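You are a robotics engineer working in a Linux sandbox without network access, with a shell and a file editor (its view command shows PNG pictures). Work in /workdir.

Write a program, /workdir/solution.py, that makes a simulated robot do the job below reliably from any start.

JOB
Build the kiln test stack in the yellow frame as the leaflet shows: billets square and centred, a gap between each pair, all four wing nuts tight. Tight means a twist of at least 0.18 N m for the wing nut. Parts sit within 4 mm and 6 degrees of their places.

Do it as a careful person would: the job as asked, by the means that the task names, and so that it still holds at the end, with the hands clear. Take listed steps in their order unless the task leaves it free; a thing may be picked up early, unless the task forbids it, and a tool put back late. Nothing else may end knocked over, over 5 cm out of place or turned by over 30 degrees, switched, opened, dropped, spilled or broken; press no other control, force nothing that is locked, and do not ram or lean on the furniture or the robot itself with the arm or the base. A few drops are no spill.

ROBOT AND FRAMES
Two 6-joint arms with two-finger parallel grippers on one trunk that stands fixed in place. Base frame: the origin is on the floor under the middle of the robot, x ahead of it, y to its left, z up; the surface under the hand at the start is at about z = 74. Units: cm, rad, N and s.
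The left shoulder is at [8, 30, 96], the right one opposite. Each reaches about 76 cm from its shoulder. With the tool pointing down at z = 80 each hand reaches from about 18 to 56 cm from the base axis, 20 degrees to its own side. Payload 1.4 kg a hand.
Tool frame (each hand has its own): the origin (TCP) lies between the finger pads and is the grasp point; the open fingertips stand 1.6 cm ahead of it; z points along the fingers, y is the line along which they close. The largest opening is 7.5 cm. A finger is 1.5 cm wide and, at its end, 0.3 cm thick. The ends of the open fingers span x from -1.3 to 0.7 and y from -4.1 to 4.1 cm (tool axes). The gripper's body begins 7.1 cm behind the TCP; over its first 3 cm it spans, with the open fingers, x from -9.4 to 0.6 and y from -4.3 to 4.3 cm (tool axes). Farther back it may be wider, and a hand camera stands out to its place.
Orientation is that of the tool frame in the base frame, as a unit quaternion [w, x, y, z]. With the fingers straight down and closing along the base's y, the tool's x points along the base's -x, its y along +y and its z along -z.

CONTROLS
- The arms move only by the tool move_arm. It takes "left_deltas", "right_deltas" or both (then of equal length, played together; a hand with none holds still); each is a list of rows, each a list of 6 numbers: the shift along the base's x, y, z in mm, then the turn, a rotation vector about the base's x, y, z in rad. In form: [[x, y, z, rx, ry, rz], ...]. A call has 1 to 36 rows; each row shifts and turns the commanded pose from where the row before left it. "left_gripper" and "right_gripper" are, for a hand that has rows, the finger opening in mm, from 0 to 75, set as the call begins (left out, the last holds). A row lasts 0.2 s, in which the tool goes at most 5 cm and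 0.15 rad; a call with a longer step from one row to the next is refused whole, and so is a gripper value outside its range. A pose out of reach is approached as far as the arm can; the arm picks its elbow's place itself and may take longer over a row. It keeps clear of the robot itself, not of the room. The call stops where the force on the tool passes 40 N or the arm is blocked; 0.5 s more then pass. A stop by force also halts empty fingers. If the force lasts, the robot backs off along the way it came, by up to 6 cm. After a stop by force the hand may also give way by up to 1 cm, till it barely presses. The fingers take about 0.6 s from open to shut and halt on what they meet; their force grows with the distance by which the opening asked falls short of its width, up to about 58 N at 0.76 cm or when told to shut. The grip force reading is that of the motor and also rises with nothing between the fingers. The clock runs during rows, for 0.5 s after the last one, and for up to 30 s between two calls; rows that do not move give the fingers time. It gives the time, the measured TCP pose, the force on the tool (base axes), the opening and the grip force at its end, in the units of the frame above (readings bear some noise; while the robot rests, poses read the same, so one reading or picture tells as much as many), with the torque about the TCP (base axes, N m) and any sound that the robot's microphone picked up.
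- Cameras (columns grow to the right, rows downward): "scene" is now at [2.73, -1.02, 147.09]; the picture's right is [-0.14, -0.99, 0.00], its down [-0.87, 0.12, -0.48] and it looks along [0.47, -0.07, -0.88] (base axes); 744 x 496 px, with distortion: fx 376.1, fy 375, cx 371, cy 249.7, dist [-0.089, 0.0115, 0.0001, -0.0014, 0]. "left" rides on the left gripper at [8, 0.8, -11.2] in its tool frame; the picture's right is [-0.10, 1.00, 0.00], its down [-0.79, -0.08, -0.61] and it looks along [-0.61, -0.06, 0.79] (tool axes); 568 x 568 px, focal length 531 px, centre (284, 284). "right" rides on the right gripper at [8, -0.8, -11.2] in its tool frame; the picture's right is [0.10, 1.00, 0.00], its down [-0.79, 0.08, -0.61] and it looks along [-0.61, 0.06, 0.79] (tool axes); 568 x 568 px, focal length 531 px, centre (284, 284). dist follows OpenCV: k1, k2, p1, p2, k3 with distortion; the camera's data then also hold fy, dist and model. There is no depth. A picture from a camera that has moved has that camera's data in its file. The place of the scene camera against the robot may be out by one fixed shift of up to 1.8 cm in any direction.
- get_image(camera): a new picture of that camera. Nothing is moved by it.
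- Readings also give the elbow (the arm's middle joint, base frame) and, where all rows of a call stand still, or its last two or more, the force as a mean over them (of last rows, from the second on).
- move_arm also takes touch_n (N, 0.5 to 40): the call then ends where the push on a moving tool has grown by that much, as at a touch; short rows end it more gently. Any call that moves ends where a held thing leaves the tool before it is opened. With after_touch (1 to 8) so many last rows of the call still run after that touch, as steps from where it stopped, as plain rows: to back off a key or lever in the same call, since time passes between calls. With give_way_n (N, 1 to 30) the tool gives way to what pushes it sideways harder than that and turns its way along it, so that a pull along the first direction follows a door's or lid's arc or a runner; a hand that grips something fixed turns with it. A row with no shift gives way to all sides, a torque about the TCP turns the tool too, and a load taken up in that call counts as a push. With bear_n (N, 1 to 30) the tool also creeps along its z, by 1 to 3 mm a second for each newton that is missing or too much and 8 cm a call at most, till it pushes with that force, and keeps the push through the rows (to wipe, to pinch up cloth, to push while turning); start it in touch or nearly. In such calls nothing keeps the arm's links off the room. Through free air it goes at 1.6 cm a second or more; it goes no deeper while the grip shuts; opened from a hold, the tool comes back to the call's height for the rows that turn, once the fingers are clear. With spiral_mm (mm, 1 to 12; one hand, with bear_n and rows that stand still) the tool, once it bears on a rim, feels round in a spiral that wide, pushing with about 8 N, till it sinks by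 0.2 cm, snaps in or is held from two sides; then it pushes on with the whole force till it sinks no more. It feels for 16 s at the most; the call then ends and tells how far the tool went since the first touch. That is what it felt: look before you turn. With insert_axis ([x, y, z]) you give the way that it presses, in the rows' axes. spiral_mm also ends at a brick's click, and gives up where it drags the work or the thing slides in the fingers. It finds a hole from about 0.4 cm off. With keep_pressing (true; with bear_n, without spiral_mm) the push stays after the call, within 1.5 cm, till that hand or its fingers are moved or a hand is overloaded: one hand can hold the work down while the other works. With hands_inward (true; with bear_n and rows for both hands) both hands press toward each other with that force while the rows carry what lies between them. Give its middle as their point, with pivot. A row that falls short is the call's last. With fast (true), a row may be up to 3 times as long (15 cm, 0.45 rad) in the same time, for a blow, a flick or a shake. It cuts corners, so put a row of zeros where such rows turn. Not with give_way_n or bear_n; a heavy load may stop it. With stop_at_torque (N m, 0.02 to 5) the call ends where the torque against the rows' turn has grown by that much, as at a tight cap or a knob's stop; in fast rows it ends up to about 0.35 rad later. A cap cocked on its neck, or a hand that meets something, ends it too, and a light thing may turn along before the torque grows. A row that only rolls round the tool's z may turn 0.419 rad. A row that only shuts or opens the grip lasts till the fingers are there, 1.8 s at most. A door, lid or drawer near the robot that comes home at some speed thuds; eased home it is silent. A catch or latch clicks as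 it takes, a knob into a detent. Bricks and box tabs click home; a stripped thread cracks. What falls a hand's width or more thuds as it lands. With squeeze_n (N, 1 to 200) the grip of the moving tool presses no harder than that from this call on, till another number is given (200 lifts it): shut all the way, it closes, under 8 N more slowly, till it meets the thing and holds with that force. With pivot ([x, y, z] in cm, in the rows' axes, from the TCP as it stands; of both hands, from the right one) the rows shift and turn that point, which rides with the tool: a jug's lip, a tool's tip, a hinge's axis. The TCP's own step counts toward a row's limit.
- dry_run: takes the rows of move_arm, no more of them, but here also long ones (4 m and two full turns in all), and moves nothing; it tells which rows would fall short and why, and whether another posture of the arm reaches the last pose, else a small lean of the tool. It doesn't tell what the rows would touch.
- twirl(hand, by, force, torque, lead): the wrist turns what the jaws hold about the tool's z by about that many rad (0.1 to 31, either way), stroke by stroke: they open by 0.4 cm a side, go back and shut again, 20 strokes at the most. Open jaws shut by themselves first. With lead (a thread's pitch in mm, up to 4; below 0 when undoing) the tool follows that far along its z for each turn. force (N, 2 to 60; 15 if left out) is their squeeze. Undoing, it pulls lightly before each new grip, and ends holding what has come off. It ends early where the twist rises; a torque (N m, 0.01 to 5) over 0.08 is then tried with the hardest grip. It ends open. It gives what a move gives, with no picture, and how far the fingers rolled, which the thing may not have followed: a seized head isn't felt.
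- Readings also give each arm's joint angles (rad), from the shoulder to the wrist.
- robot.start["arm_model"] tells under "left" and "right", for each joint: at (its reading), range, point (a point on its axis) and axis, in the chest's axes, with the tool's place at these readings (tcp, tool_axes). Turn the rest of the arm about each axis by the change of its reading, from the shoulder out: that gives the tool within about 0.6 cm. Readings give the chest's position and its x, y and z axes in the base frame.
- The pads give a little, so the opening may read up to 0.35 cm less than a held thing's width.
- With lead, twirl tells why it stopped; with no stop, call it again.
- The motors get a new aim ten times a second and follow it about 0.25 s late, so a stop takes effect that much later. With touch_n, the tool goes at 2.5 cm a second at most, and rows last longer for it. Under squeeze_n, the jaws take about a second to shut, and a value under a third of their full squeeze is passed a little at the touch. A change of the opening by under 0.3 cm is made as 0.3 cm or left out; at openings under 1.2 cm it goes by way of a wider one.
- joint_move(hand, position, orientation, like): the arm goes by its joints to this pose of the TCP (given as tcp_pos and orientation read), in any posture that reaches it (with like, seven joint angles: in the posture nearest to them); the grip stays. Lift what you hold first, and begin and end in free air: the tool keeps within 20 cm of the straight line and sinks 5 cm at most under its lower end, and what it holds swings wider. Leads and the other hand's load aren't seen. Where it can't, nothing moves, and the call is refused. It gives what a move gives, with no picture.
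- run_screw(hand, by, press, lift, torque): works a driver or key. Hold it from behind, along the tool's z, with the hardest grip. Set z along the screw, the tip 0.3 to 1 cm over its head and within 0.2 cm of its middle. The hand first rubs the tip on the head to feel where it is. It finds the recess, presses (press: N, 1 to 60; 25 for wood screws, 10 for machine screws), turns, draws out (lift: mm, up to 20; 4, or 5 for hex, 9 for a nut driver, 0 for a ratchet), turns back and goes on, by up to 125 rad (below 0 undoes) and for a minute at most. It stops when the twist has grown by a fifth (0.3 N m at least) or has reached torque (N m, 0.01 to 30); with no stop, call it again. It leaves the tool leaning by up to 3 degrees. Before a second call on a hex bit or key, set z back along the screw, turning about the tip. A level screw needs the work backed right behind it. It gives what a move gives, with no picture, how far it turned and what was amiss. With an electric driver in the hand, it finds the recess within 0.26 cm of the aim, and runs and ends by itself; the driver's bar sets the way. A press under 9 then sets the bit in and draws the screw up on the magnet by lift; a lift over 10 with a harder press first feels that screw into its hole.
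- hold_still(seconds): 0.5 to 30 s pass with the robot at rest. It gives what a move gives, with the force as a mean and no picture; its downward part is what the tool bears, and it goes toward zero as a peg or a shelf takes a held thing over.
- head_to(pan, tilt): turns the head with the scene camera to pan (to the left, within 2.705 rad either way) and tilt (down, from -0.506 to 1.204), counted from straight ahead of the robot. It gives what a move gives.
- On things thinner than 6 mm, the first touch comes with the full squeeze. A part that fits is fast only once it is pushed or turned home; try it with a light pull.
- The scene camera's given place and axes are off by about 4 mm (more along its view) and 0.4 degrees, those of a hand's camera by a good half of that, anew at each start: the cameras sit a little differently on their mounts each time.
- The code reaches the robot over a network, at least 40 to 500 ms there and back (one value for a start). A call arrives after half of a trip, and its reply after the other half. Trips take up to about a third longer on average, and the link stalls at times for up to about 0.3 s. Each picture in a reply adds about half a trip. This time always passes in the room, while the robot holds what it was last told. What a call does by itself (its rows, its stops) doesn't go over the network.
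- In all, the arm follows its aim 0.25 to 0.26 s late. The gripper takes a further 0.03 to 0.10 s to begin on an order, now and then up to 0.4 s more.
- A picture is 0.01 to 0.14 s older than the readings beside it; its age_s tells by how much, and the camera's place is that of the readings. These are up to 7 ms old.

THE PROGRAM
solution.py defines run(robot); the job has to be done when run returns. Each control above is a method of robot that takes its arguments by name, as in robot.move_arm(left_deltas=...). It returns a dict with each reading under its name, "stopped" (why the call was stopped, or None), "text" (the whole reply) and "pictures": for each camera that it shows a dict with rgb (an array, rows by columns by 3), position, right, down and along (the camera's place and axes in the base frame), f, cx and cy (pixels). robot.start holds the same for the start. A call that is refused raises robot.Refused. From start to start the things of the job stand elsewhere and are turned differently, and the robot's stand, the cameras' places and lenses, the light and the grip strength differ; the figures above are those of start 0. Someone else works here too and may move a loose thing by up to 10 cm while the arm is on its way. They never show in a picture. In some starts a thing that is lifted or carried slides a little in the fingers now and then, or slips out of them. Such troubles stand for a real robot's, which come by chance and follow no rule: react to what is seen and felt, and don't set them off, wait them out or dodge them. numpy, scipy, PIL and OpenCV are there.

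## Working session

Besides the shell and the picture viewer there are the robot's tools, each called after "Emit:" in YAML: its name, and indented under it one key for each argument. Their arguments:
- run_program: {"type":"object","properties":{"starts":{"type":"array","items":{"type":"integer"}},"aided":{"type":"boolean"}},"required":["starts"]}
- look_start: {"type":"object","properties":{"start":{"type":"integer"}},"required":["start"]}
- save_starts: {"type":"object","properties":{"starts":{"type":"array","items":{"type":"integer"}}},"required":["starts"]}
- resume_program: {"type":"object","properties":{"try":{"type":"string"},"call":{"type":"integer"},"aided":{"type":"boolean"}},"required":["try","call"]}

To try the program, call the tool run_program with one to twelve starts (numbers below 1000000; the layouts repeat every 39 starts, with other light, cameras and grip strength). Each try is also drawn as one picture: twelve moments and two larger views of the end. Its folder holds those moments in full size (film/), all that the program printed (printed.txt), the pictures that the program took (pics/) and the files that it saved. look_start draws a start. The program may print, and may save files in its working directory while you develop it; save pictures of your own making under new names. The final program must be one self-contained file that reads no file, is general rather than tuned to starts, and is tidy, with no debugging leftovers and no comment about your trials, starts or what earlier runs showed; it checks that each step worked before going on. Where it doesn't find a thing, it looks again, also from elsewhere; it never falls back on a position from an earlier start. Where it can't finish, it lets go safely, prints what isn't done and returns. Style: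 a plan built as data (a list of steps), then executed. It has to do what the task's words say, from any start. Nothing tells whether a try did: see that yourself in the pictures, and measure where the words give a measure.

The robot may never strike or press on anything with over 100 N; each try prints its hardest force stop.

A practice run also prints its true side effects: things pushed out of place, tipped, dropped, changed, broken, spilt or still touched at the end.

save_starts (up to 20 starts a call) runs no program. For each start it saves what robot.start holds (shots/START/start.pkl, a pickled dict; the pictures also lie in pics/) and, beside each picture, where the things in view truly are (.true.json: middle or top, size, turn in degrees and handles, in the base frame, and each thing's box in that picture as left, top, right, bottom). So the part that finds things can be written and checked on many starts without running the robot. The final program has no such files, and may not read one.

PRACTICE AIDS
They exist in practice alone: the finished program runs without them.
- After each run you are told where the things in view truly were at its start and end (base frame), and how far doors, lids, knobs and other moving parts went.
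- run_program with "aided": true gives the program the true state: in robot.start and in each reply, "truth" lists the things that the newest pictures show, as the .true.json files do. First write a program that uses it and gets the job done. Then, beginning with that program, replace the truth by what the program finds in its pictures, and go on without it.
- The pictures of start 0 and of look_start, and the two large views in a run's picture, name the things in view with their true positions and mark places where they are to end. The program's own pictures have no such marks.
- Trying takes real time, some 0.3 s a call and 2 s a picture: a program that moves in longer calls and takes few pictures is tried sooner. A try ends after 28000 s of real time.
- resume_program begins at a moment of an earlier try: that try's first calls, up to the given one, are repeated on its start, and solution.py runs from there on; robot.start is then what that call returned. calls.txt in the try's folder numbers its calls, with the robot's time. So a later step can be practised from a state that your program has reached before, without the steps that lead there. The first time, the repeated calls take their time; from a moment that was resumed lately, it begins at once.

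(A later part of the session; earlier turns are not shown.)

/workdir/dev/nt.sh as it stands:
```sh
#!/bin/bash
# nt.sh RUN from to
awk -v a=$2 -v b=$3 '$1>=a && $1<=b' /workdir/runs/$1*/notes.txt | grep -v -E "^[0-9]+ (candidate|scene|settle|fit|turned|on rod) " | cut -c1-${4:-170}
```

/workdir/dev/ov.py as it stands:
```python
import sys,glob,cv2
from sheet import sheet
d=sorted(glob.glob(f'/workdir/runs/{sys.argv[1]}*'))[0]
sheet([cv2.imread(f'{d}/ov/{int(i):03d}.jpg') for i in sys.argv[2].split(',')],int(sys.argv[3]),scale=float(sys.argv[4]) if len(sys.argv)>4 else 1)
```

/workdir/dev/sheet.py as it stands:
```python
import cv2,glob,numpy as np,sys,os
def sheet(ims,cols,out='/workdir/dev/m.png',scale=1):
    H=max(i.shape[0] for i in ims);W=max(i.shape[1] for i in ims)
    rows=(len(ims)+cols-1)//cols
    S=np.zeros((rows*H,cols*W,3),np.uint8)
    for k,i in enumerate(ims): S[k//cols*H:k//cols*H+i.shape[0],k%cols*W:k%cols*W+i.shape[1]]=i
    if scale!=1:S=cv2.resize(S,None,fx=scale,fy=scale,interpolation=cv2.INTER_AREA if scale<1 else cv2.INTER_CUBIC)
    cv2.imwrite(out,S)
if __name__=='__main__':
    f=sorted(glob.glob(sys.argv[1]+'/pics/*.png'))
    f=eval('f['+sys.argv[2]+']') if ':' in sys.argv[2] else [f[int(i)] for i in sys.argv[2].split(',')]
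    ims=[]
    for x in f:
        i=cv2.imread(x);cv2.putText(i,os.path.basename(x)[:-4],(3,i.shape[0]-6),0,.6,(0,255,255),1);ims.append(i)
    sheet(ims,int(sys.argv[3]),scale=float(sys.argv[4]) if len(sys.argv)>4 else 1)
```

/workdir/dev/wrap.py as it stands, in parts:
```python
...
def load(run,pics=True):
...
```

```bash
cd /workdir; bash dev/nt.sh 046_start245 185 490 190 | grep -v -E " (fallen|located|paint|hole|held|heights|dipped|closed) " | head -90
```

```text
190 down [0.06 -0.06 0.01 | -0.0 -0.3 0.0] [0.50 1.60 2.10]
193 found green True [39.37 -1.04 82.40] 90.16 <45>
193 placed green [0.06 -0.04 -0.00] 0.01
193 CHECKPOINT 7 call 193 t 363.60
193 STEP 8 true up the green billets
196 overseen green (0.98 195) [-0.02 0.16 -0.00 | -0.0 -0.0 0.1] <46>
196 overseen green (0.99 192) [-0.03 -0.09 -0.00 | -0.0 -0.0 -0.1] <47>
196 placed green [0.04 0.17 0.00] 0.27
196 placed green [0.03 -0.13 -0.00] 0.11
196 CHECKPOINT 8 call 196 t 374.10
196 STEP 9 thread on a sticker
196 drag right 13.45 [61.99 -21.02 75.60] 0.60 [-10.75 1.13 -15.77 0.97]
198 found sticker False [61.18 -29.18 74.80] 84.32 <48>
198 TROUBLE thread on a sticker the sticker isn't where it was
204 survey ((blue [36.30 -35.40] 2) (sticker [51.40 -28.70] 68) (sticker [63.40 21.30] 94) (blue [37.30 25.40] 5) (bar [47.70 64.00] 0) (bar [62.20 -3.60] 88) (nut [33.40 41.30] 0) (nut [39.
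206 found sticker True [51.59 -28.81 74.80] 67.70 <50>
209 found bar False [47.68 63.97 74.90] 0.11 <51>
210 examined bar 0.79 True True [34.62 63.66 76.03] 32.79 <52>
212 found bar False [47.68 63.97 74.90] 0.11 <53>
213 examined bar 0.78 True True [34.70 63.47 76.25] 32.82 <54>
215 found bar True [62.22 -3.66 74.90] 87.53 <55>
215 lay flat left 1.22 [34.70 63.47 76.25] True [-1.61 0.00 1.35] 0.54 [41.01 54.04] -8.58
217 found bar True [34.44 63.63 76.51] 0.38 <56>
222 TROUBLE thread on a sticker the fingers missed the bar
229 survey ((sticker [51.40 -28.70] 68) (blue [36.30 -35.40] 2) (sticker [63.30 21.30] 94) (blue [37.30 25.40] 5) (bar [62.20 -3.60] 88) (bar [31.60 64.10] 0) (nut [57.00 -13.20] 0) (nut [38
231 found bar False [31.57 64.09 74.90] -0.21 <58>
232 examined bar 0.63 True True [34.95 64.13 75.67] 38.38 <59>
234 found bar False [31.57 64.09 74.90] -0.21 <60>
235 examined bar 0.74 True False [35.16 64.18 75.68] -44.81 <61>
245 survey ((sticker [51.40 -28.70] 68) (blue [36.30 -35.40] 2) (sticker [63.30 21.30] 94) (blue [37.30 25.40] 5) (bar [34.30 64.10] 0) (bar [58.80 -2.80] 87) (nut [57.00 -13.10] 0) (nut [33
247 found bar False [34.27 64.06 74.90] -0.08 <63>
248 examined bar 0.75 True False [35.17 64.41 75.44] 39.03 <64>
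250 found bar False [34.27 64.06 74.90] -0.08 <65>
251 examined bar 0.65 True False [35.10 64.24 75.61] 38.92 <66>
252 found bar False [34.27 64.06 74.90] -0.08 <67>
254 examined bar 0.77 True True [62.37 -3.59 75.58] -38.66 <68>
256 examined bar 0.00 True True [62.23 -3.26 75.82] -38.23 <69>
261 found bar True [62.23 -3.60 74.90] 87.69 <70>
263 examined bar 0.74 True True [57.61 -4.67 75.18] -37.14 <71>
265 examined bar 0.65 True True [57.68 -4.63 75.04] -37.12 <72>
265 searched (bar) <73>
269 examined bar 0.82 True True [57.76 -4.67 75.04] -38.41 <74>
272 examined bar 0.73 True True [57.37 -4.75 75.37] -33.49 <75>
272 searched (bar) <76>
274 searched (bar) <77>
279 found bar True [57.16 -4.71 74.90] 89.93 <78>
279 searched (nut) <79>
283 overseen green (0.98 195) [-0.02 0.01 -0.00 | 0.0 -0.0 -0.0] <80>
283 overseen green (0.99 193) [0.00 0.00 -0.00 | -0.0 -0.0 0.0] <81>
283 placed green [0.03 0.18 0.00] 0.25
283 placed green [0.03 -0.13 -0.00] 0.10
283 move sticker right 1.39 [51.41 -28.69] [-0.49 0.00 1.05] 0.66 3.90
285 found sticker True [51.51 -28.89 74.80] 67.70 <82>
307 down [-0.14 -0.00 0.24 | -0.2 0.2 -0.0] [-0.80 0.60 -0.20]
310 found sticker True [42.84 6.03 84.55] 0.33 <88>
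310 placed sticker [-0.15 0.06 0.15] 0.18
310 CHECKPOINT 9 call 310 t 684.80
310 STEP 10 thread on a sticker
310 drag left 13.59 [63.87 13.08 75.60] 0.60 [-15.45 2.35 -19.45 3.71]
314 found sticker True [63.39 21.33 74.80] 93.70 <89>
320 poked [0.18 -0.19 -0.41 | -0.4 -0.4 -0.1] [1.40 0.60 2.50]
321 dragged [0.67 0.05 -0.36 | -0.4 -1.3 0.2] [1.40 -0.30 0.90] [-15.45 2.35 -19.45 3.71]
322 expected [51.16 21.60] 35.33
326 survey ((blue [36.30 -35.40] 2) (blue [37.30 25.30] 5) (sticker [51.30 22.20] 43) (bar [62.10 -3.50] 88) (bar [33.10 64.10] 1) (nut [38.90 -41.50] 0) (nut [33.40 41.20] 0) (nut [55.20 -4
326 move sticker left 1.13 [51.34 22.19] [-0.49 0.00 1.05] 0.66 3.90
328 found sticker True [51.42 22.29 74.80] 42.51 <91>
344 down [-0.09 -0.06 0.43 | -0.2 0.1 0.0] [-0.10 0.40 0.50]
347 found sticker True [43.09 -8.16 84.49] 0.10 <96>
347 placed sticker [0.06 -0.13 0.09] 0.05
347 CHECKPOINT 10 call 347 t 763.20
347 STEP 11 lay a blue billet
347 move blue left 0.64 [37.31 25.34] [-2.61 0.00 1.18] 0.54 6.90
349 found blue True [37.36 25.42 74.90] 5.25 <97>
362 down [0.01 -0.14 0.09 | -0.3 -0.0 0.1] [2.40 -0.40 -0.80]
365 found blue True [46.72 -1.11 86.10] -89.73 <101>
365 placed blue [0.01 -0.19 -0.00] 0.12
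365 CHECKPOINT 11 call 365 t 792.60
365 STEP 12 lay a blue billet
365 move blue right 1.14 [36.30 -35.41] [-2.61 0.00 1.18] 0.54 6.90
369 found blue True [36.37 -35.55 74.90] 2.00 <102>
380 down [0.12 0.09 0.01 | 0.0 0.0 -0.0] [1.40 -0.70 1.30]
383 found blue True [39.40 -0.80 86.10] 90.30 <106>
383 placed blue [0.09 0.14 -0.00] 0.15
383 CHECKPOINT 12 call 383 t 828.10
383 STEP 13 true up the blue billets
387 overseen blue (0.98 198) [-0.04 0.18 -0.00 | -0.0 -0.0 0.0] <107>
387 overseen blue (0.99 202) [-0.00 -0.14 0.00 | 0.0 -0.0 -0.2] <108>
387 placed blue [-0.03 -0.01 -0.00] 0.17
387 placed blue [0.09 -0.00 -0.00] 0.00
388 AUDIT 13 True [-3.60 0.10 -0.03] [3.67 0.09 0.17]
```

```bash
cd /workdir; bash dev/nt.sh 046_start250 510 545 190 | grep -v -E " (fallen|located|paint|hole) "; cd dev; cat > /tmp/q.py <<'EOF'
from wrap import load
st, calls = load('046_start250')
for n,name,args,reply,t in calls:
    if n in (522,523,528,529,537,538) :
        print(n,name,{k:(len(v) if isinstance(v,list) else v) for k,v in args.items()}, reply.get('stopped'), reply['text'][:420].replace('\n',' | '))
        print()
EOF
PYTHONPATH=.:$PYTHONPATH python /tmp/q.py
```

```text
520 CHECKPOINT 17 call 520 t 1009.60
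520 STEP 18 set on a wing nut
523 TROUBLE set on a wing nut the arm was stopped on its way
528 survey ((nut [20.60 29.00] 0) (nut [24.80 -63.60] 0) (nut [30.70 -59.90] 0)) <122>
529 TROUBLE set on a wing nut the arm was stopped on its way
534 survey ((nut [20.60 29.00] 0) (nut [24.80 -63.60] 0) (nut [30.70 -59.90] 0)) <123>
536 nut 0.59 (0.78 165) [25.62 -63.19 74.86] -62.64 89.88 -1.98 <124>
536 nut 0.38 none [24.80 -63.59 75.00] <125>
538 TROUBLE set on a wing nut the arm was stopped on its way
543 survey ((nut [20.60 29.00] 0) (nut [30.70 -60.00] 0) (nut [24.80 -63.60] 0)) <126>
545 nut 0.63 (0.91 198) [20.67 29.07 74.00] 150.12 -0.00 0.00 <127>
545 nut 0.38 none [20.59 28.99 75.00] <128>
545 nut move left 6.05 [20.67 29.07 74.00] True -0.30 [37.05 8.82 74.00] 0.00
522 move_arm {'right_deltas': 2} None time: 1019.2 | left_tcp_pos: [7.66, 54.76, 98.16] | left_orientation: [0.002, -0.681, 0.732, -0.001] | left_force: [-0.4, 0.0, -0.8] | left_ft_torque: [0.02, 0.03, 0.01] | left_width: 4.87 | left_finger_force: 0.1 | left_joint angles: [-1.504, 0.075, 0.0, 1.742, 1.325, 1.567, -0.005] | left_elbow: [6.31, 33.91, 122.31] | right_tcp_pos: [7.92, -54.58, 97.86] | right_orientation: [-0.001, 0.68, 0.733, 0.002] | right_force: [0.9, -0.6, 0.8] | 

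523 move_arm {'left_deltas': 22, 'left_gripper': 75.0} None time: 1023.6 | left_tcp_pos: [22.67, 30.85, 83.33] | left_orientation: [-0.004, 0.024, 1.0, 0.002] | left_force: [1.7, 0.1, -0.4] | left_ft_torque: [-0.03, 0.06, 0.02] | left_width: 7.47 | left_finger_force: 0.2 | left_joint angles: [-0.026, -0.037, 0.0, 2.487, 0.698, 1.576, -0.073] | left_elbow: [6.99, 30.0, 122.4] | left hand out of reach, approached as far as the arm can: row 19 (row 19: the arm would meet the robot's body; short b

528 get_image {'camera': 'scene'} None taken

529 move_arm {'left_deltas': 22, 'left_gripper': 75.0} None time: 1037.3 | left_tcp_pos: [22.79, 31.48, 83.94] | left_orientation: [0.007, 0.008, 1.0, 0.01] | left_force: [0.5, -0.4, -0.1] | left_ft_torque: [-0.01, -0.01, -0.05] | left_width: 7.47 | left_finger_force: 0.1 | left_joint angles: [-0.052, -0.073, 0.0, 2.485, 0.712, 1.59, -0.068] | left_elbow: [6.1, 30.0, 122.31] | left hand out of reach, approached as far as the arm can: row 19 (row 19: the arm would meet the robot's body; short b

537 move_arm {'right_deltas': 16} None time: 1057.1 | left_tcp_pos: [7.86, 54.72, 97.73] | left_orientation: [-0.004, -0.681, 0.733, -0.004] | left_force: [0.4, -0.3, -0.5] | left_ft_torque: [0.03, -0.01, 0.0] | left_width: 7.47 | left_finger_force: 0.0 | left_joint angles: [-1.496, 0.087, 0.0, 1.747, 1.319, 1.571, 0.0] | left_elbow: [6.31, 34.3, 122.29] | right_tcp_pos: [7.83, -54.54, 98.01] | right_orientation: [-0.002, 0.68, 0.733, 0.006] | right_force: [0.5, 0.5, 0.3] | righ

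538 move_arm {'left_deltas': 22, 'left_gripper': 75.0} None time: 1061.6 | left_tcp_pos: [22.85, 31.7, 84.16] | left_orientation: [0.004, -0.007, 1.0, 0.009] | left_force: [0.9, -0.2, -0.1] | left_ft_torque: [-0.01, 0.04, 0.02] | left_width: 7.47 | left_finger_force: 0.0 | left_joint angles: [-0.07, -0.07, 0.0, 2.475, 0.726, 1.588, -0.056] | left_elbow: [6.22, 29.99, 122.28] | left hand out of reach, approached as far as the arm can: row 19 (row 19: the arm would meet the robot's body; short b
```

```bash
cd /workdir/dev; python ov.py 046_start245 49,51,52,56,57,58,59,68 4 0.62; cat ../runs/046_start245/printed.txt | head -20; ls ../runs/046_start245 | head -50; cat > /tmp/q.py <<'EOF'
from wrap import load
st, calls = load('046_start250')
for n,name,args,reply,t in calls:
    if n in (523,529,538) :
        t=reply['text']; print(t[t.find('left hand out'):][:500])
EOF
PYTHONPATH=.:$PYTHONPATH python /tmp/q.py
```

```text
thread on a sticker: the sticker isn't where it was
thread on a sticker: the fingers missed the bar
thread on a sticker: the fallen bar can't be taken as it lies
thread on a bar: the fingers missed the bar
thread on a bar: the fingers missed the bar
thread on a bar: the bar isn't where it was
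thread on a bar: the bar isn't where it was
set on a wing nut: no loose wing nut is in sight
done
cpu 274 s, mem 361 MB
calls.txt
ck_0.pkl
ck_1.pkl
ck_10.pkl
ck_11.pkl
ck_12.pkl
ck_13.pkl
ck_14.pkl
ck_15.pkl
ck_16.pkl
ck_17.pkl
ck_18.pkl
ck_19.pkl
ck_2.pkl
ck_20.pkl
ck_21.pkl
ck_22.pkl
ck_23.pkl
ck_24.pkl
ck_25.pkl
ck_26.pkl
ck_27.pkl
ck_28.pkl
ck_3.pkl
ck_4.pkl
ck_5.pkl
ck_6.pkl
ck_7.pkl
ck_8.pkl
ck_9.pkl
film
film.png
log.pkl
notes.txt
ov
pics
printed.txt
solution.py
left hand out of reach, approached as far as the arm can: row 19 (row 19: the arm would meet the robot's body; short by 0.4 cm and 0.017 rad)
right_tcp_pos: [7.91, -54.57, 97.85]
right_orientation: [-0.001, 0.68, 0.733, 0.002]
right_force: [0.0, -0.8, 0.0]
right_ft_torque: [-0.01, 0.0, 0.03]
right_width: 6.39
right_finger_force: 0.1
right_joint angles: [-1.496, 0.072, 0.0, 1.758, 1.316, 1.569, 0.0]
right_elbow: [6.3, -33.9, 122.29]
left joints allow a turn about the tool's z of: [1.92, 0.0]
ches
left hand out of reach, approached as far as the arm can: row 19 (row 19: the arm would meet the robot's body; short by 0.9 cm and 0.052 rad)
right_tcp_pos: [7.85, -54.51, 97.83]
right_orientation: [-0.001, 0.681, 0.733, 0.002]
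right_force: [0.2, -0.2, -0.1]
right_ft_torque: [-0.02, -0.02, 0.01]
right_width: 6.39
right_finger_force: 0.1
right_joint angles: [-1.497, 0.072, 0.0, 1.759, 1.316, 1.569, 0.0]
right_elbow: [6.3, -33.9, 122.29]
left joints allow a turn about the tool's z of: [2.094, 0.0]
left hand out of reach, approached as far as the arm can: row 19 (row 19: the arm would meet the robot's body; short by 1.2 cm and 0.07 rad)
right_tcp_pos: [7.82, -54.55, 98.02]
right_orientation: [-0.002, 0.68, 0.733, 0.006]
right_force: [0.5, -0.3, -0.3]
right_ft_torque: [0.01, 0.05, 0.02]
right_width: 7.5
right_finger_force: 0.1
right_joint angles: [-1.499, 0.077, 0.0, 1.747, 1.328, 1.566, -0.003]
right_elbow: [6.29, -34.0, 122.29]
left joints allow a turn about the tool's z of: [2.094, 0.0]
```

View /workdir/dev/m.png

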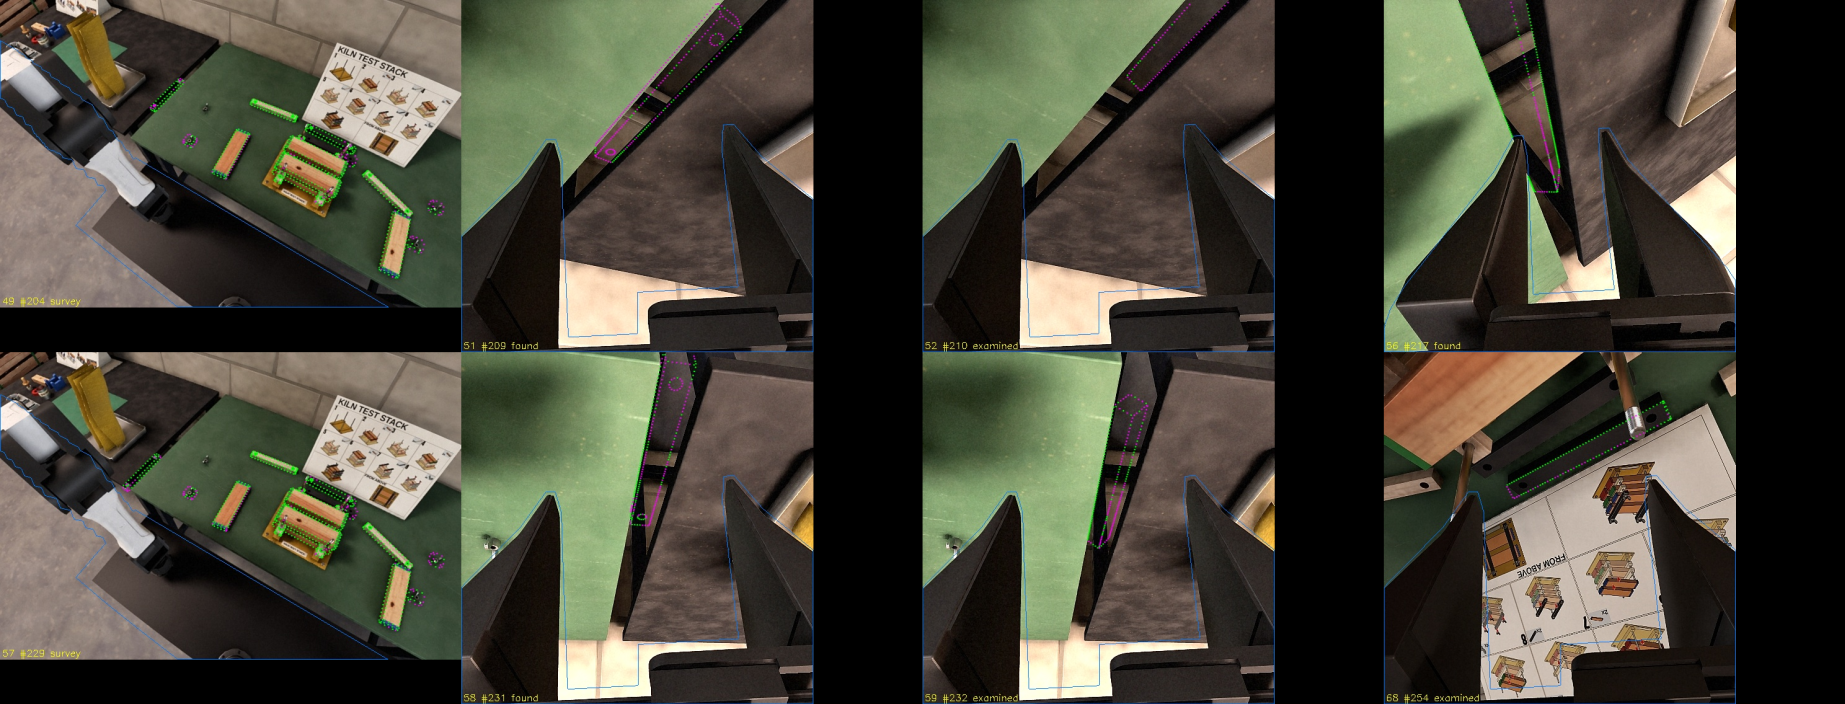

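```bash
cd /workdir; bash dev/nt.sh 046_start249 0 680 200 | grep -E " (survey|drag|dragged|expected|TROUBLE|relay|examined|searched|STEP|found (bar|sticker)) " | cut -c1-260 | sed -n 1,100p
```

```text
0 STEP 0 find the parts
3 survey ((blue [44.40 9.90] 2) (bar [78.40 14.80] 73) (sticker [58.80 12.50] 84) (sticker [66.20 -38.20] 103) (sticker [67.50 11.90] 95) (sticker [58.80 -42.40] 89) (bar [65.20 -12.50] 76) (green [43
29 STEP 1 lay a red billet
68 STEP 2 lay a red billet
84 STEP 3 true up the red billets
87 STEP 4 thread on a sticker
89 found sticker True [58.82 -42.72 74.80] 88.94 <19>
116 found sticker True [48.51 -9.53 80.60] 179.96 <24>
116 STEP 5 thread on a sticker
116 drag right 15.72 [64.37 -30.19 75.60] 0.60 [-6.70 -1.33 -9.53 -1.16]
118 found sticker True [66.46 -38.21 74.80] 103.65 <25>
125 dragged [0.60 0.15 -0.23 | -0.2 -1.5 0.1] [1.00 -0.60 -0.80] [-6.70 -1.33 -9.53 -1.16]
126 expected [60.40 -37.56] 131.32
128 survey ((blue [44.40 9.90] 2) (bar [78.40 14.80] 73) (sticker [58.80 12.60] 84) (sticker [67.50 11.90] 95) (bar [65.20 -12.50] 76) (blue [41.40 -51.60] 1) (green [43.50 -35.50] 176) (sticker [61.0
130 found sticker True [61.07 -38.23 74.80] 127.86 <27>
152 found sticker True [48.67 -23.36 80.52] -179.98 <32>
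152 STEP 6 lay a green billet
173 STEP 7 lay a green billet
173 relay left 2.41 [42.08 18.84] [-2.61 0.00 0.94] 0.54 [40.49 0.27] 5.22
212 STEP 8 true up the green billets
235 STEP 9 thread on a sticker
235 drag left 16.14 [66.82 20.08 75.60] 0.60 [-2.07 14.97 -13.36 22.62]
237 found sticker True [67.89 12.02 74.80] 94.03 <56>
241 dragged [1.22 -0.12 -0.15 | 0.5 -2.8 -0.8] [2.00 -0.50 1.30] [-2.07 14.97 -13.36 22.62]
242 expected [58.14 35.77] 120.71
244 survey ((blue [44.40 9.90] 2) (bar [78.50 14.80] 73) (sticker [58.90 12.60] 83) (blue [41.40 -51.60] 1) (bar [65.20 -12.60] 76) (sticker [57.30 34.40] 105) (nut [41.50 -60.40] 0) (nut [41.80 29.10
246 found sticker True [57.45 34.57 74.80] 104.91 <58>
281 found sticker True [48.52 -9.44 84.52] 179.63 <64>
281 STEP 10 thread on a sticker
281 drag left 16.37 [59.79 20.73 75.60] 0.60 [-0.38 -3.08 -2.34 -3.52]
283 found sticker True [59.16 12.65 74.80] 83.04 <65>
290 dragged [0.90 0.12 -0.22 | 0.2 -1.6 0.5] [2.40 -0.70 0.70] [-0.38 -3.08 -2.34 -3.52]
291 expected [57.70 9.07] 89.19
293 survey ((blue [44.40 9.90] 2) (bar [78.50 14.80] 73) (sticker [58.10 9.40] 84) (blue [41.30 -51.50] 1) (bar [65.20 -12.60] 76) (nut [41.40 -60.40] 0) (nut [41.80 29.10] 0) (nut [54.20 -52.50] 0) (
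293 drag left 16.24 [58.88 17.58 75.60] 0.60 [-0.09 2.60 -0.19 4.65]
295 found sticker True [58.27 9.46 74.80] 83.96 <67>
300 dragged [0.65 -0.50 -0.24 | -1.0 -1.3 -0.7] [1.20 -0.30 0.30] [-0.09 2.60 -0.19 4.65]
301 expected [58.35 14.08] 85.87
303 survey ((blue [44.40 9.90] 2) (bar [78.50 14.80] 73) (sticker [58.60 13.30] 83) (blue [41.30 -51.50] 1) (bar [65.20 -12.60] 76) (nut [41.40 -60.40] 0) (nut [41.80 29.10] 0) (nut [54.20 -52.50] 0) 
303 drag left 16.25 [59.64 21.43 75.60] 0.60 [0.18 3.16 -0.18 5.07]
305 found sticker True [58.82 13.33 74.80] 82.52 <69>
309 dragged [0.57 -0.50 -0.23 | -1.1 -1.2 -0.8] [1.20 -0.50 0.30] [0.18 3.16 -0.18 5.07]
310 expected [58.99 18.37] 84.96
312 survey ((blue [44.40 9.90] 2) (bar [78.50 14.80] 73) (sticker [59.20 17.60] 82) (blue [41.30 -51.50] 1) (bar [65.20 -12.60] 76) (nut [41.40 -60.40] 0) (nut [41.80 29.10] 0) (nut [54.20 -52.50] 0) 
312 drag left 16.37 [58.13 9.46 75.60] 0.60 [1.30 2.41 -0.27 5.95]
314 found sticker True [59.27 17.69 74.80] 82.45 <71>
317 dragged [0.30 -0.52 -0.32 | -0.6 -0.9 -0.5] [1.60 -1.50 0.30] [1.30 2.41 -0.27 5.95]
318 expected [59.43 23.57] 79.34
320 survey ((blue [44.40 9.90] 2) (bar [78.50 14.80] 73) (blue [41.30 -51.50] 1) (sticker [59.40 22.80] 82) (bar [65.20 -12.60] 76) (nut [41.40 -60.40] 0) (nut [41.80 29.20] 0) (nut [54.20 -52.50] 0) 
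320 drag left 16.55 [60.52 30.89 75.60] 0.60 [0.01 2.73 1.83 8.12]
322 found sticker True [59.51 22.91 74.80] 81.30 <73>
327 dragged [0.29 -0.52 -0.27 | -0.4 -0.9 -0.6] [-1.60 -0.70 0.10] [0.01 2.73 1.83 8.12]
328 expected [61.09 31.07] 79.52
330 survey ((blue [44.40 9.90] 2) (bar [78.50 14.80] 73) (blue [41.30 -51.50] 1) (sticker [61.60 30.10] 82) (bar [65.20 -12.60] 76) (nut [41.40 -60.30] 0) (nut [41.80 29.20] 0) (nut [54.20 -52.40] 0) 
330 drag left 16.28 [60.47 21.94 75.60] 0.60 [-0.23 -3.66 -2.89 -5.38]
332 found sticker True [61.90 30.18 74.80] 81.64 <75>
337 dragged [0.67 0.33 -0.23 | 0.2 -1.4 0.4] [1.30 -0.20 -0.60] [-0.23 -3.66 -2.89 -5.38]
338 expected [59.90 24.62] 75.32
340 survey ((blue [44.40 9.90] 2) (bar [78.50 14.80] 73) (blue [41.30 -51.50] 1) (sticker [60.30 25.20] 78) (bar [65.20 -12.60] 76) (nut [41.40 -60.30] 0) (nut [41.80 29.20] 0) (nut [54.10 -52.50] 0) 
340 drag left 16.35 [62.03 33.20 75.60] 0.60 [-0.04 3.06 -1.46 4.87]
342 found sticker True [60.56 25.37 74.80] 77.65 <77>
345 dragged [0.80 -0.25 -0.17 | -0.4 -1.8 -0.6] [2.70 -1.10 0.80] [-0.04 3.06 -1.46 4.87]
346 expected [60.12 30.08] 84.89
348 survey ((blue [44.40 9.90] 2) (bar [78.50 14.80] 73) (blue [41.30 -51.50] 1) (sticker [60.60 29.50] 83) (bar [65.20 -12.60] 76) (nut [41.40 -60.30] 0) (nut [41.80 29.20] 0) (nut [54.10 -52.40] 0) 
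348 drag left 16.42 [61.55 37.68 75.60] 0.60 [0.94 -3.95 -1.73 -7.88]
350 found sticker True [60.79 29.81 74.80] 82.70 <79>
353 dragged [0.73 0.72 -0.20 | 0.8 -1.7 0.6] [1.80 0.10 1.60] [0.94 -3.95 -1.73 -7.88]
354 expected [59.25 21.91] 83.96
356 survey ((bar [78.50 14.80] 73) (blue [44.40 9.90] 2) (blue [41.30 -51.50] 1) (sticker [59.60 22.70] 80) (bar [65.20 -12.60] 76) (nut [41.40 -60.30] 0) (nut [41.90 29.20] 0) (nut [54.10 -52.40] 0) 
356 TROUBLE thread on a sticker the sticker can't be brought to its place
357 survey ((bar [78.50 14.80] 73) (blue [44.40 9.90] 2) (blue [41.30 -51.50] 1) (sticker [59.60 22.70] 80) (bar [65.20 -12.60] 76) (nut [41.40 -60.30] 0) (nut [41.90 29.20] 0) (nut [54.10 -52.40] 0) 
357 drag left 16.75 [58.21 14.65 75.60] 0.60 [1.47 3.37 1.15 6.54]
359 found sticker True [59.66 22.84 74.80] 80.01 <82>
363 dragged [0.39 -0.46 -0.34 | -0.7 -1.1 -0.7] [1.50 -0.60 2.30] [1.47 3.37 1.15 6.54]
364 expected [60.72 29.39] 80.63
366 survey ((blue [44.40 9.90] 2) (bar [78.50 14.80] 73) (blue [41.30 -51.50] 1) (sticker [61.10 28.60] 81) (bar [65.20 -12.60] 76) (nut [41.40 -60.30] 0) (nut [41.90 29.20] 0) (nut [54.10 -52.40] 0) 
366 drag left 16.44 [62.31 36.67 75.60] 0.60 [0.27 -1.89 -2.28 -4.73]
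368 found sticker True [61.27 28.76 74.80] 81.02 <84>
372 dragged [0.85 0.68 -0.22 | 0.7 -1.8 0.6] [1.70 0.60 0.50] [0.27 -1.89 -2.28 -4.73]
373 expected [59.71 23.95] 86.07
375 survey ((blue [44.40 9.90] 2) (bar [78.50 14.80] 73) (blue [41.30 -51.50] 1) (sticker [59.90 24.80] 80) (bar [65.20 -12.60] 76) (nut [41.40 -60.30] 0) (nut [41.90 29.20] 0) (nut [54.10 -52.40] 0) 
375 drag left 16.54 [58.49 16.68 75.60] 0.60 [1.53 4.56 0.39 5.56]
377 found sticker True [59.92 24.87 74.80] 80.08 <86>
380 dragged [0.69 -0.76 -0.28 | -0.7 -1.4 -0.7] [0.80 -0.20 0.40] [1.53 4.56 0.39 5.56]
381 expected [60.51 30.39] 78.65
383 survey ((bar [78.50 14.80] 73) (blue [44.40 9.90] 2) (blue [41.30 -51.50] 1) (sticker [61.00 29.40] 81) (bar [65.20 -12.60] 76) (nut [41.40 -60.30] 0) (nut [41.90 29.20] 0) (nut [54.10 -52.40] 0) 
383 drag left 16.39 [59.72 21.28 75.60] 0.60 [-0.65 -3.74 -2.90 -5.28]
385 found sticker True [61.18 29.44 74.80] 80.39 <88>
388 dragged [0.69 0.22 -0.32 | -0.0 -1.0 0.3] [0.60 0.30 0.50] [-0.65 -3.74 -2.90 -5.28]
389 expected [59.11 23.98] 74.48
391 survey ((bar [78.50 14.80] 73) (blue [44.40 9.90] 2) (blue [41.30 -51.50] 1) (sticker [59.60 24.20] 77) (bar [65.20 -12.60] 76) (nut [41.40 -60.30] 0) (nut [41.90 29.20] 0) (nut [54.20 -52.40] 0) 
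391 relay left 3.02 [59.56 24.17] [-3.63 0.00 1.11] 0.42 [53.88 3.34] 23.41
393 found sticker True [59.63 24.34 74.80] 77.15 <90>
412 found sticker True [53.95 3.17 74.80] 23.21 <94>
430 found sticker True [48.63 -23.35 84.55] -0.23 <101>
430 STEP 11 lay a blue billet
468 STEP 12 lay a blue billet
487 STEP 13 true up the blue billets
491 STEP 14 thread on a bar
491 drag left 16.63 [76.02 6.96 75.80] 1.08 [-13.95 4.89 -27.38 12.04]
```

```bash
cd /workdir; grep -E "^(330|356) survey" runs/046_start249/notes.txt; bash dev/nt.sh 046_start249 488 680 330 | grep -E " (survey|drag|dragged|expected|TROUBLE|relay|examined|searched|STEP|found (bar|sticker)) " | sed -n 1,60p; cat dev/rp.py
```

```text
330 survey ((blue [44.40 9.90] 2) (bar [78.50 14.80] 73) (blue [41.30 -51.50] 1) (sticker [61.60 30.10] 82) (bar [65.20 -12.60] 76) (nut [41.40 -60.30] 0) (nut [41.80 29.20] 0) (nut [54.20 -52.40] 0) (nut [54.90 26.80] 0)) <74>
356 survey ((bar [78.50 14.80] 73) (blue [44.40 9.90] 2) (blue [41.30 -51.50] 1) (sticker [59.60 22.70] 80) (bar [65.20 -12.60] 76) (nut [41.40 -60.30] 0) (nut [41.90 29.20] 0) (nut [54.10 -52.40] 0) (nut [55.00 26.80] 0)) <80>
491 STEP 14 thread on a bar
491 drag left 16.63 [76.02 6.96 75.80] 1.08 [-13.95 4.89 -27.38 12.04]
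494 found bar True [78.83 14.95 74.90] 72.44 <119>
499 dragged [-0.33 -0.13 -1.20 | -0.0 0.5 -0.2] [-0.40 -0.70 0.20] [-13.95 4.89 -27.38 12.04]
500 expected [57.18 19.11] -0.39
502 survey ((bar [65.20 -12.60] 76) (bar [74.40 15.70] 48) (nut [41.40 -60.20] 0) (nut [41.80 29.20] 0) (nut [54.10 -52.40] 0) (nut [54.90 26.80] 0)) <120>
502 drag left 14.10 [68.99 9.56 75.80] 0.78 [-15.48 -0.46 -30.42 0.21]
505 found bar True [74.73 15.72 74.90] 47.81 <121>
509 dragged [0.72 -0.18 -0.18 | -0.3 -1.6 0.4] [1.60 -0.10 0.30] [-15.48 -0.46 -30.42 0.21]
510 expected [46.91 11.16] 9.09
512 survey ((bar [65.20 -12.60] 76) (bar [48.00 11.10] 12) (nut [41.40 -60.30] 0) (nut [41.80 29.20] 0) (nut [54.10 -52.40] 0) (nut [54.90 26.80] 0)) <122>
514 found bar True [48.10 11.25 74.90] 12.44 <123>
545 found bar True [48.90 -9.49 87.88] -0.11 <129>
545 STEP 15 thread on a bar
545 drag left 18.57 [67.18 -4.63 75.80] 0.90 [-5.11 11.44 -7.41 22.28]
547 found bar True [65.43 -12.66 74.90] 75.85 <130>
553 dragged [-0.07 -0.15 -0.95 | -0.1 0.5 -0.2] [1.90 0.10 -0.90] [-5.11 11.44 -7.41 22.28]
554 expected [61.09 9.44] 97.56
561 survey ((nut [41.40 -60.30] 0) (nut [41.80 29.30] 0) (nut [54.10 -52.40] 0) (nut [54.90 26.90] 0)) <131>
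561 TROUBLE thread on a bar no loose bar is in sight
567 survey ((bar [71.50 41.20] 0) (nut [41.50 -60.30] 0) (nut [41.80 29.30] 0) (nut [54.00 -52.40] 0) (nut [54.90 26.90] 0)) <132>
569 examined bar 0.00 True False [59.15 43.67 85.64] -8.23 <133>
571 examined bar 0.00 True False [57.35 42.48 87.14] -13.56 <134>
573 searched (bar) <135>
578 examined bar 0.71 True True [65.27 -11.62 75.41] -33.85 <136>
580 examined bar 0.65 True True [65.21 -12.52 75.28] -32.61 <137>
580 searched (bar) <138>
583 searched (bar) <139>
586 searched (bar) <140>
586 TROUBLE thread on a bar no loose bar is in sight
596 survey ((nut [41.50 -60.40] 0) (nut [41.80 29.30] 0) (nut [54.20 -52.50] 0) (nut [54.90 27.00] 0)) <141>
598 searched (bar) <142>
600 searched (bar) <143>
603 searched (bar) <144>
606 searched (bar) <145>
606 TROUBLE thread on a bar no loose bar is in sight
616 survey ((nut [41.40 -60.30] 0) (nut [41.80 29.30] 0) (nut [54.20 -52.40] 0) (nut [54.90 26.90] 0)) <146>
621 examined bar 0.83 True True [64.89 -11.89 75.98] -43.37 <147>
623 examined bar 0.51 True False [65.97 -6.13 75.70] -43.15 <148>
623 searched (bar) <149>
625 searched (bar) <150>
629 searched (bar) <151>
632 searched (bar) <152>
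632 TROUBLE thread on a bar no loose bar is in sight
642 survey ((nut [41.40 -60.40] 0) (nut [41.80 29.30] 0) (nut [54.10 -52.60] 0) (nut [54.90 26.90] 0)) <153>
644 searched (bar) <154>
648 found bar False [65.56 -11.43 74.90] 78.65 <155>
649 examined bar 0.67 True True [65.97 -11.47 74.78] -41.33 <156>
651 found bar True [65.20 -11.36 74.90] 78.62 <157>
651 searched () <158>
651 drag left 18.32 [66.82 -3.32 75.80] 0.90 [-4.05 11.73 -11.59 23.86]
655 found bar True [65.11 -11.68 74.90] 78.42 <159>
659 dragged [-0.26 -0.34 -1.08 | -0.0 0.2 -0.0] [0.90 0.70 -1.00] [-4.05 11.73 -11.59 23.86]
660 expected [57.72 12.42] 108.11
664 survey ((bar [61.30 4.30] 98) (nut [41.30 -60.20] 0) (nut [41.80 29.20] 0) (nut [54.10 -52.50] 0) (nut [54.90 26.80] 0)) <160>
664 relay left 6.64 [61.28 4.30] [7.49 -0.00 0.95] 0.66 [56.89 6.71] -148.65
667 found bar True [61.48 4.34 74.90] 97.90 <161>
"""replays a run from a checkpoint: rp.go(run, ck, hook)"""
from dbg import *
from wrap import *
import runner as R, re
def go(run,ck,hook=None,notes=False,until=10**9):
    d=glob.glob(f'/workdir/runs/{run}*')[0]
    n=int(re.search(r'CHECKPOINT %s call (\d+)'%ck,open(d+'/notes.txt').read()).group(1)) if ck is not None else 0
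    rb=Replay(d,n); rb.L=rb.L[:until]
    room=R.restore(d+f'/ck_{ck}.pkl',rb) if ck is not None else K.Room(rb)
    if notes: K.note=lambda *v,**k: print(rb.n,' '.join(R.fmt(x) for x in v)[:150])
    if hook: hook(room,rb)
    try:
        for step in K.make_plan()[(ck+1 if ck is not None else 0):]:
            if not K.carry_out(room,*step): break
    except End as e: print(e)
    return room
```

```bash
cd /workdir/dev; python ov.py 046_start249 131,135,136,138,142,143,147,157 4 0.62; bash nt.sh 046_start249 570 582 170 | head -40;  awk '$1>=570 && $1<=578' ../runs/046_start249/notes.txt | grep candidate | cut -c1-150 | head
```

```text
571 located bar False 0 (0.26 169) [57.35 42.48 87.14] [-13.53 -8.91 -1.06]
571 located bar False 0.45 (0.32 182) [63.67 45.35 82.54] [3.14 -26.13 0.73]
571 located bar False -0.45 (0.09 99) [63.19 41.52 91.61] [-10.88 3.94 0.38]
571 located bar True 0 (0.32 163) [63.21 44.57 83.80] [-22.13 -14.23 -2.80]
571 examined bar 0.00 True False [57.35 42.48 87.14] -13.56 <134>
573 fallen bar False 0.68 0.56 264 [70.28 53.42 76.21] [12.05 -14.69 1.56]
573 fallen bar True 0.68 0.74 237 [74.53 52.99 75.15] [11.75 -0.58 0.06]
573 fallen bar False 0.29 0.55 154 [62.30 50.50 75.13] [2.10 -11.69 0.22]
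573 fallen bar True 0.29 0.29 72 [61.27 49.98 75.60] [-2.05 -7.34 -0.13]
573 fallen bar False 0.28 0.43 65 [85.66 53.22 75.60] [0.44 6.38 -0.02]
573 fallen bar True 0.28 0.44 60 [84.16 53.36 76.08] [-10.90 9.10 0.87]
573 fallen bar False 0.61 0.46 131 [67.38 54.06 79.01] [-8.77 -2.15 -0.17]
573 fallen bar True 0.61 0.84 482 [60.47 52.67 82.30] [-11.69 -0.21 -0.02]
573 fallen bar False 0.29 0.25 85 [58.90 55.45 79.83] [-7.52 -3.14 -0.21]
573 fallen bar True 0.29 0.31 83 [58.59 55.88 80.15] [20.43 4.84 -0.87]
573 searched (bar) <135>
576 fallen bar False 0.51 0.20 4 [68.16 3.16 76.28] [-5.37 -6.41 -0.30]
576 fallen bar True 0.51 0.00 0 [68.71 3.24 75.70] [0.00 0.00 0.00]
576 fallen bar False 0.47 0.56 79 [63.59 -13.43 76.32] [-10.23 -2.62 -0.23]
576 fallen bar True 0.47 0.97 104 [63.32 -13.88 75.34] [-2.47 8.07 0.17]
576 fallen bar False 0.34 0.23 12 [67.80 -2.43 76.85] [-7.05 -0.31 -0.02]
576 fallen bar True 0.34 0.45 20 [65.26 -3.08 76.59] [-17.65 23.64 3.73]
576 fallen bar False 0.26 0.00 0 [67.70 5.26 75.89] [-0.18 0.06 0.00]
576 fallen bar True 0.26 0.00 0 [67.71 5.24 75.70] [0.07 -0.01 0.00]
576 fallen bar False 0.25 0.06 7 [72.10 -2.99 75.91] [-5.30 1.85 0.09]
576 fallen bar True 0.25 0.11 9 [72.11 -3.04 75.76] [-5.80 2.21 0.11]
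576 fallen bar False 0.25 0.00 0 [60.70 1.19 75.93] [0.01 -0.32 0.00]
576 fallen bar True 0.25 0.00 0 [60.71 1.24 75.70] [-0.01 0.18 0.00]
576 fallen bar False 0.47 0.06 1 [65.55 -0.51 80.29] [-3.81 -2.90 -0.10]
576 fallen bar True 0.47 0.00 0 [66.37 -0.42 79.70] [0.00 0.00 0.00]
576 fallen bar False 0.41 0.75 61 [61.77 -7.63 79.78] [-5.32 6.22 0.29]
576 fallen bar True 0.41 0.80 60 [61.66 -7.70 80.03] [-10.04 6.55 0.58]
576 fallen bar False 0.30 0.52 15 [67.11 -2.87 79.74] [9.37 0.27 -0.02]
576 fallen bar True 0.30 0.55 16 [67.09 -2.99 79.61] [10.52 0.71 -0.07]
576 fallen bar False 0.26 0.35 109 [61.70 -17.62 79.75] [-2.23 -2.82 -0.05]
576 fallen bar True 0.26 0.50 111 [61.87 -17.42 79.15] [-2.79 -2.75 -0.07]
576 fallen bar False 0.33 0.18 2 [57.66 -7.92 85.11] [7.43 -1.63 0.11]
576 fallen bar True 0.33 0.18 5 [57.26 -8.21 85.15] [-3.54 5.00 0.15]
576 fallen bar False 0.29 0.57 63 [57.84 -8.68 84.18] [-9.91 4.82 0.42]
576 fallen bar True 0.29 0.80 73 [56.88 -10.34 85.00] [-6.84 3.12 0.19]
573 candidate bar 0.66 0.40 113 [1.00 0.00 -0.00 73.66 -0.00 1.00 0.00 53.31 0.00 -0.00 1.00 74.90 0.00 0.00 0.00 1.00]
573 candidate bar 0.36 0.38 58 [1.00 0.00 -0.00 87.01 -0.00 1.00 0.00 53.27 0.00 -0.00 1.00 74.90 0.00 0.00 0.00 1.00]
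576 candidate bar 0.48 0.66 93 [0.19 -0.98 -0.00 65.06 0.98 0.19 -0.00 -11.96 0.00 -0.00 1.00 74.90 0.00 0.00 0.00 1.00]
```

View /workdir/dev/m.png

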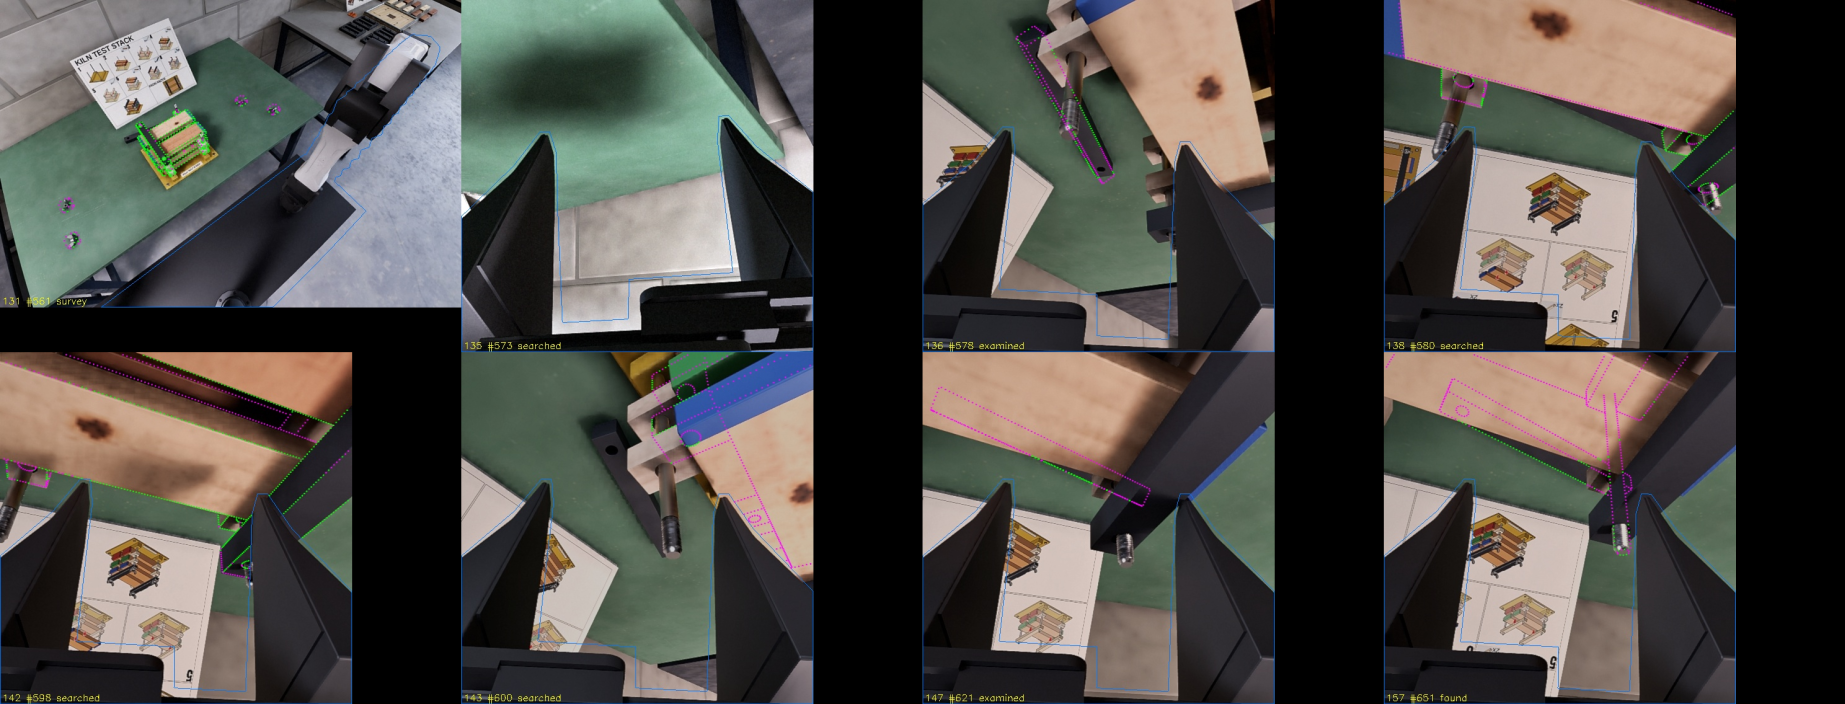

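```bash
cd /workdir/dev; python ov.py 046_start249 143,136 2 1.0; awk '$1>=596 && $1<=600' ../runs/046_start249/notes.txt | grep -E " (fit|candidate) " | cut -c1-150 | head; cat dbg.py | head -60
```

```text
596 candidate bar 0.77 0.38 44 [0.03 -1.00 0.00 26.79 1.00 0.03 0.00 -3.93 -0.00 0.00 1.00 74.90 0.00 0.00 0.00 1.00]
596 candidate bar 0.65 0.36 43 [0.00 -1.00 0.00 26.92 1.00 0.00 0.00 11.12 -0.00 0.00 1.00 74.90 0.00 0.00 0.00 1.00]
596 candidate bar 0.63 0.57 43 [1.00 0.00 0.00 64.27 -0.00 1.00 -0.00 47.30 -0.00 0.00 1.00 74.90 0.00 0.00 0.00 1.00]
596 candidate bar 0.61 0.31 36 [0.00 -1.00 0.00 26.75 1.00 0.00 -0.00 -18.20 0.00 0.00 1.00 74.90 0.00 0.00 0.00 1.00]
596 candidate bar 0.55 0.51 47 [-0.40 -0.92 0.00 21.34 0.92 -0.40 0.00 -54.48 -0.00 0.00 1.00 74.90 0.00 0.00 0.00 1.00]
596 candidate bar 0.54 0.30 32 [-0.10 -1.00 0.00 26.04 1.00 -0.10 0.00 -46.27 -0.00 0.00 1.00 74.90 0.00 0.00 0.00 1.00]
596 candidate bar 0.52 0.28 32 [-0.35 -0.94 -0.00 23.73 0.94 -0.35 0.00 10.26 -0.00 -0.00 1.00 74.90 0.00 0.00 0.00 1.00]
598 fit right (frame bar) 0.85 178 1.29 [-0.02 0.01 0.04 | 0.0 -0.0 -0.0]
600 fit right (frame bar) 0.06 8 0.44 [0.02 -0.01 0.00 | -0.0 -0.0 -0.0]
600 candidate bar 0.86 0.38 146 [0.20 -0.98 -0.00 68.05 0.98 0.20 -0.00 -11.54 0.00 -0.00 1.00 74.90 0.00 0.00 0.00 1.00]
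import pickle,json,glob,sys,time
import kiln as K
from kiln import *
from sheet import sheet
np.set_printoptions(precision=2,suppress=True,linewidth=170)
HH={'red-ended billet':('red',3.0),'green-ended billet':('green',2.4),'blue-ended billet':('blue',1.8),'drilled sticker':('sticker',1.6),'clamp bar':('bar',1.8)}
def truth_things(T):
    out=[]
    for t in T:
        if t['name'] in HH:
            k,h=HH[t['name']]
            if 'billet' in t['name']: out.append(Thing(k,flat(*t['centre'],np.radians(t['yaw']))))
            else: out.append(Thing(k,flat(*t['centre'],np.radians(t['yaw']+90))))
    return out
def shot(s):
    return pickle.load(open(f'/workdir/shots/{s}/start.pkl','rb')),json.load(open(f'/workdir/shots/{s}/pics/000_scene.true.json'))['things']
def draw(view,things,k=1,box=None,gain=None,screens=(),spacing=5,text=''):
    im=view.rgb[...,::-1]
    g=gain or min(3,200/np.percentile(im,95)); im=np.clip(im*g,0,255).astype(np.uint8)
    im=im.copy(); cs,_=cv2.findContours(view.hidden,cv2.RETR_LIST,cv2.CHAIN_APPROX_NONE); cv2.drawContours(im,cs,-1,(255,120,0),1)
    x0,y0,x1,y1=box or (0,0,im.shape[1],im.shape[0])
    im=cv2.resize(im[y0:y1,x0:x1],None,fx=k,fy=k,interpolation=cv2.INTER_CUBIC)
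    for t in things:
        e=Edges(view,t,[*things,*screens],spacing); o,tr=e.measure(1.5)
        for u,oo,tt in zip(e.pixels,o,tr):
            c=(0,255,0) if tt>.3 and abs(oo)<1.2 else (255,0,255)
            p=(u+.5-(x0,y0))*k-.5
            cv2.circle(im,tuple(np.rint(p*8).astype(int)),8 if k>1.4 else 5,c,-1,cv2.LINE_AA,3)
    cv2.putText(im,text,(3,im.shape[0]-6),0,.5,(0,255,255),1)
    return im
def rough_mask(v,h):
    m=v.hidden
    for P in ([(0,325),(100,255),(145,195),(158,205),(130,455),(280,465),(285,530),(410,530),(408,260),(425,220),(490,300),(568,360),(568,568),(0,568)],):
        P=np.array(P)
        if h=='left': P=P*[-1,1]+[567,0]; P=np.vstack([P[:4],[(437,440),(285,450),(285,510),(160,520)],P[8:]])
        cv2.fillPoly(m,[P.astype(np.int32)],1)
class Fake:
    def __init__(s,start): s.start=start
```

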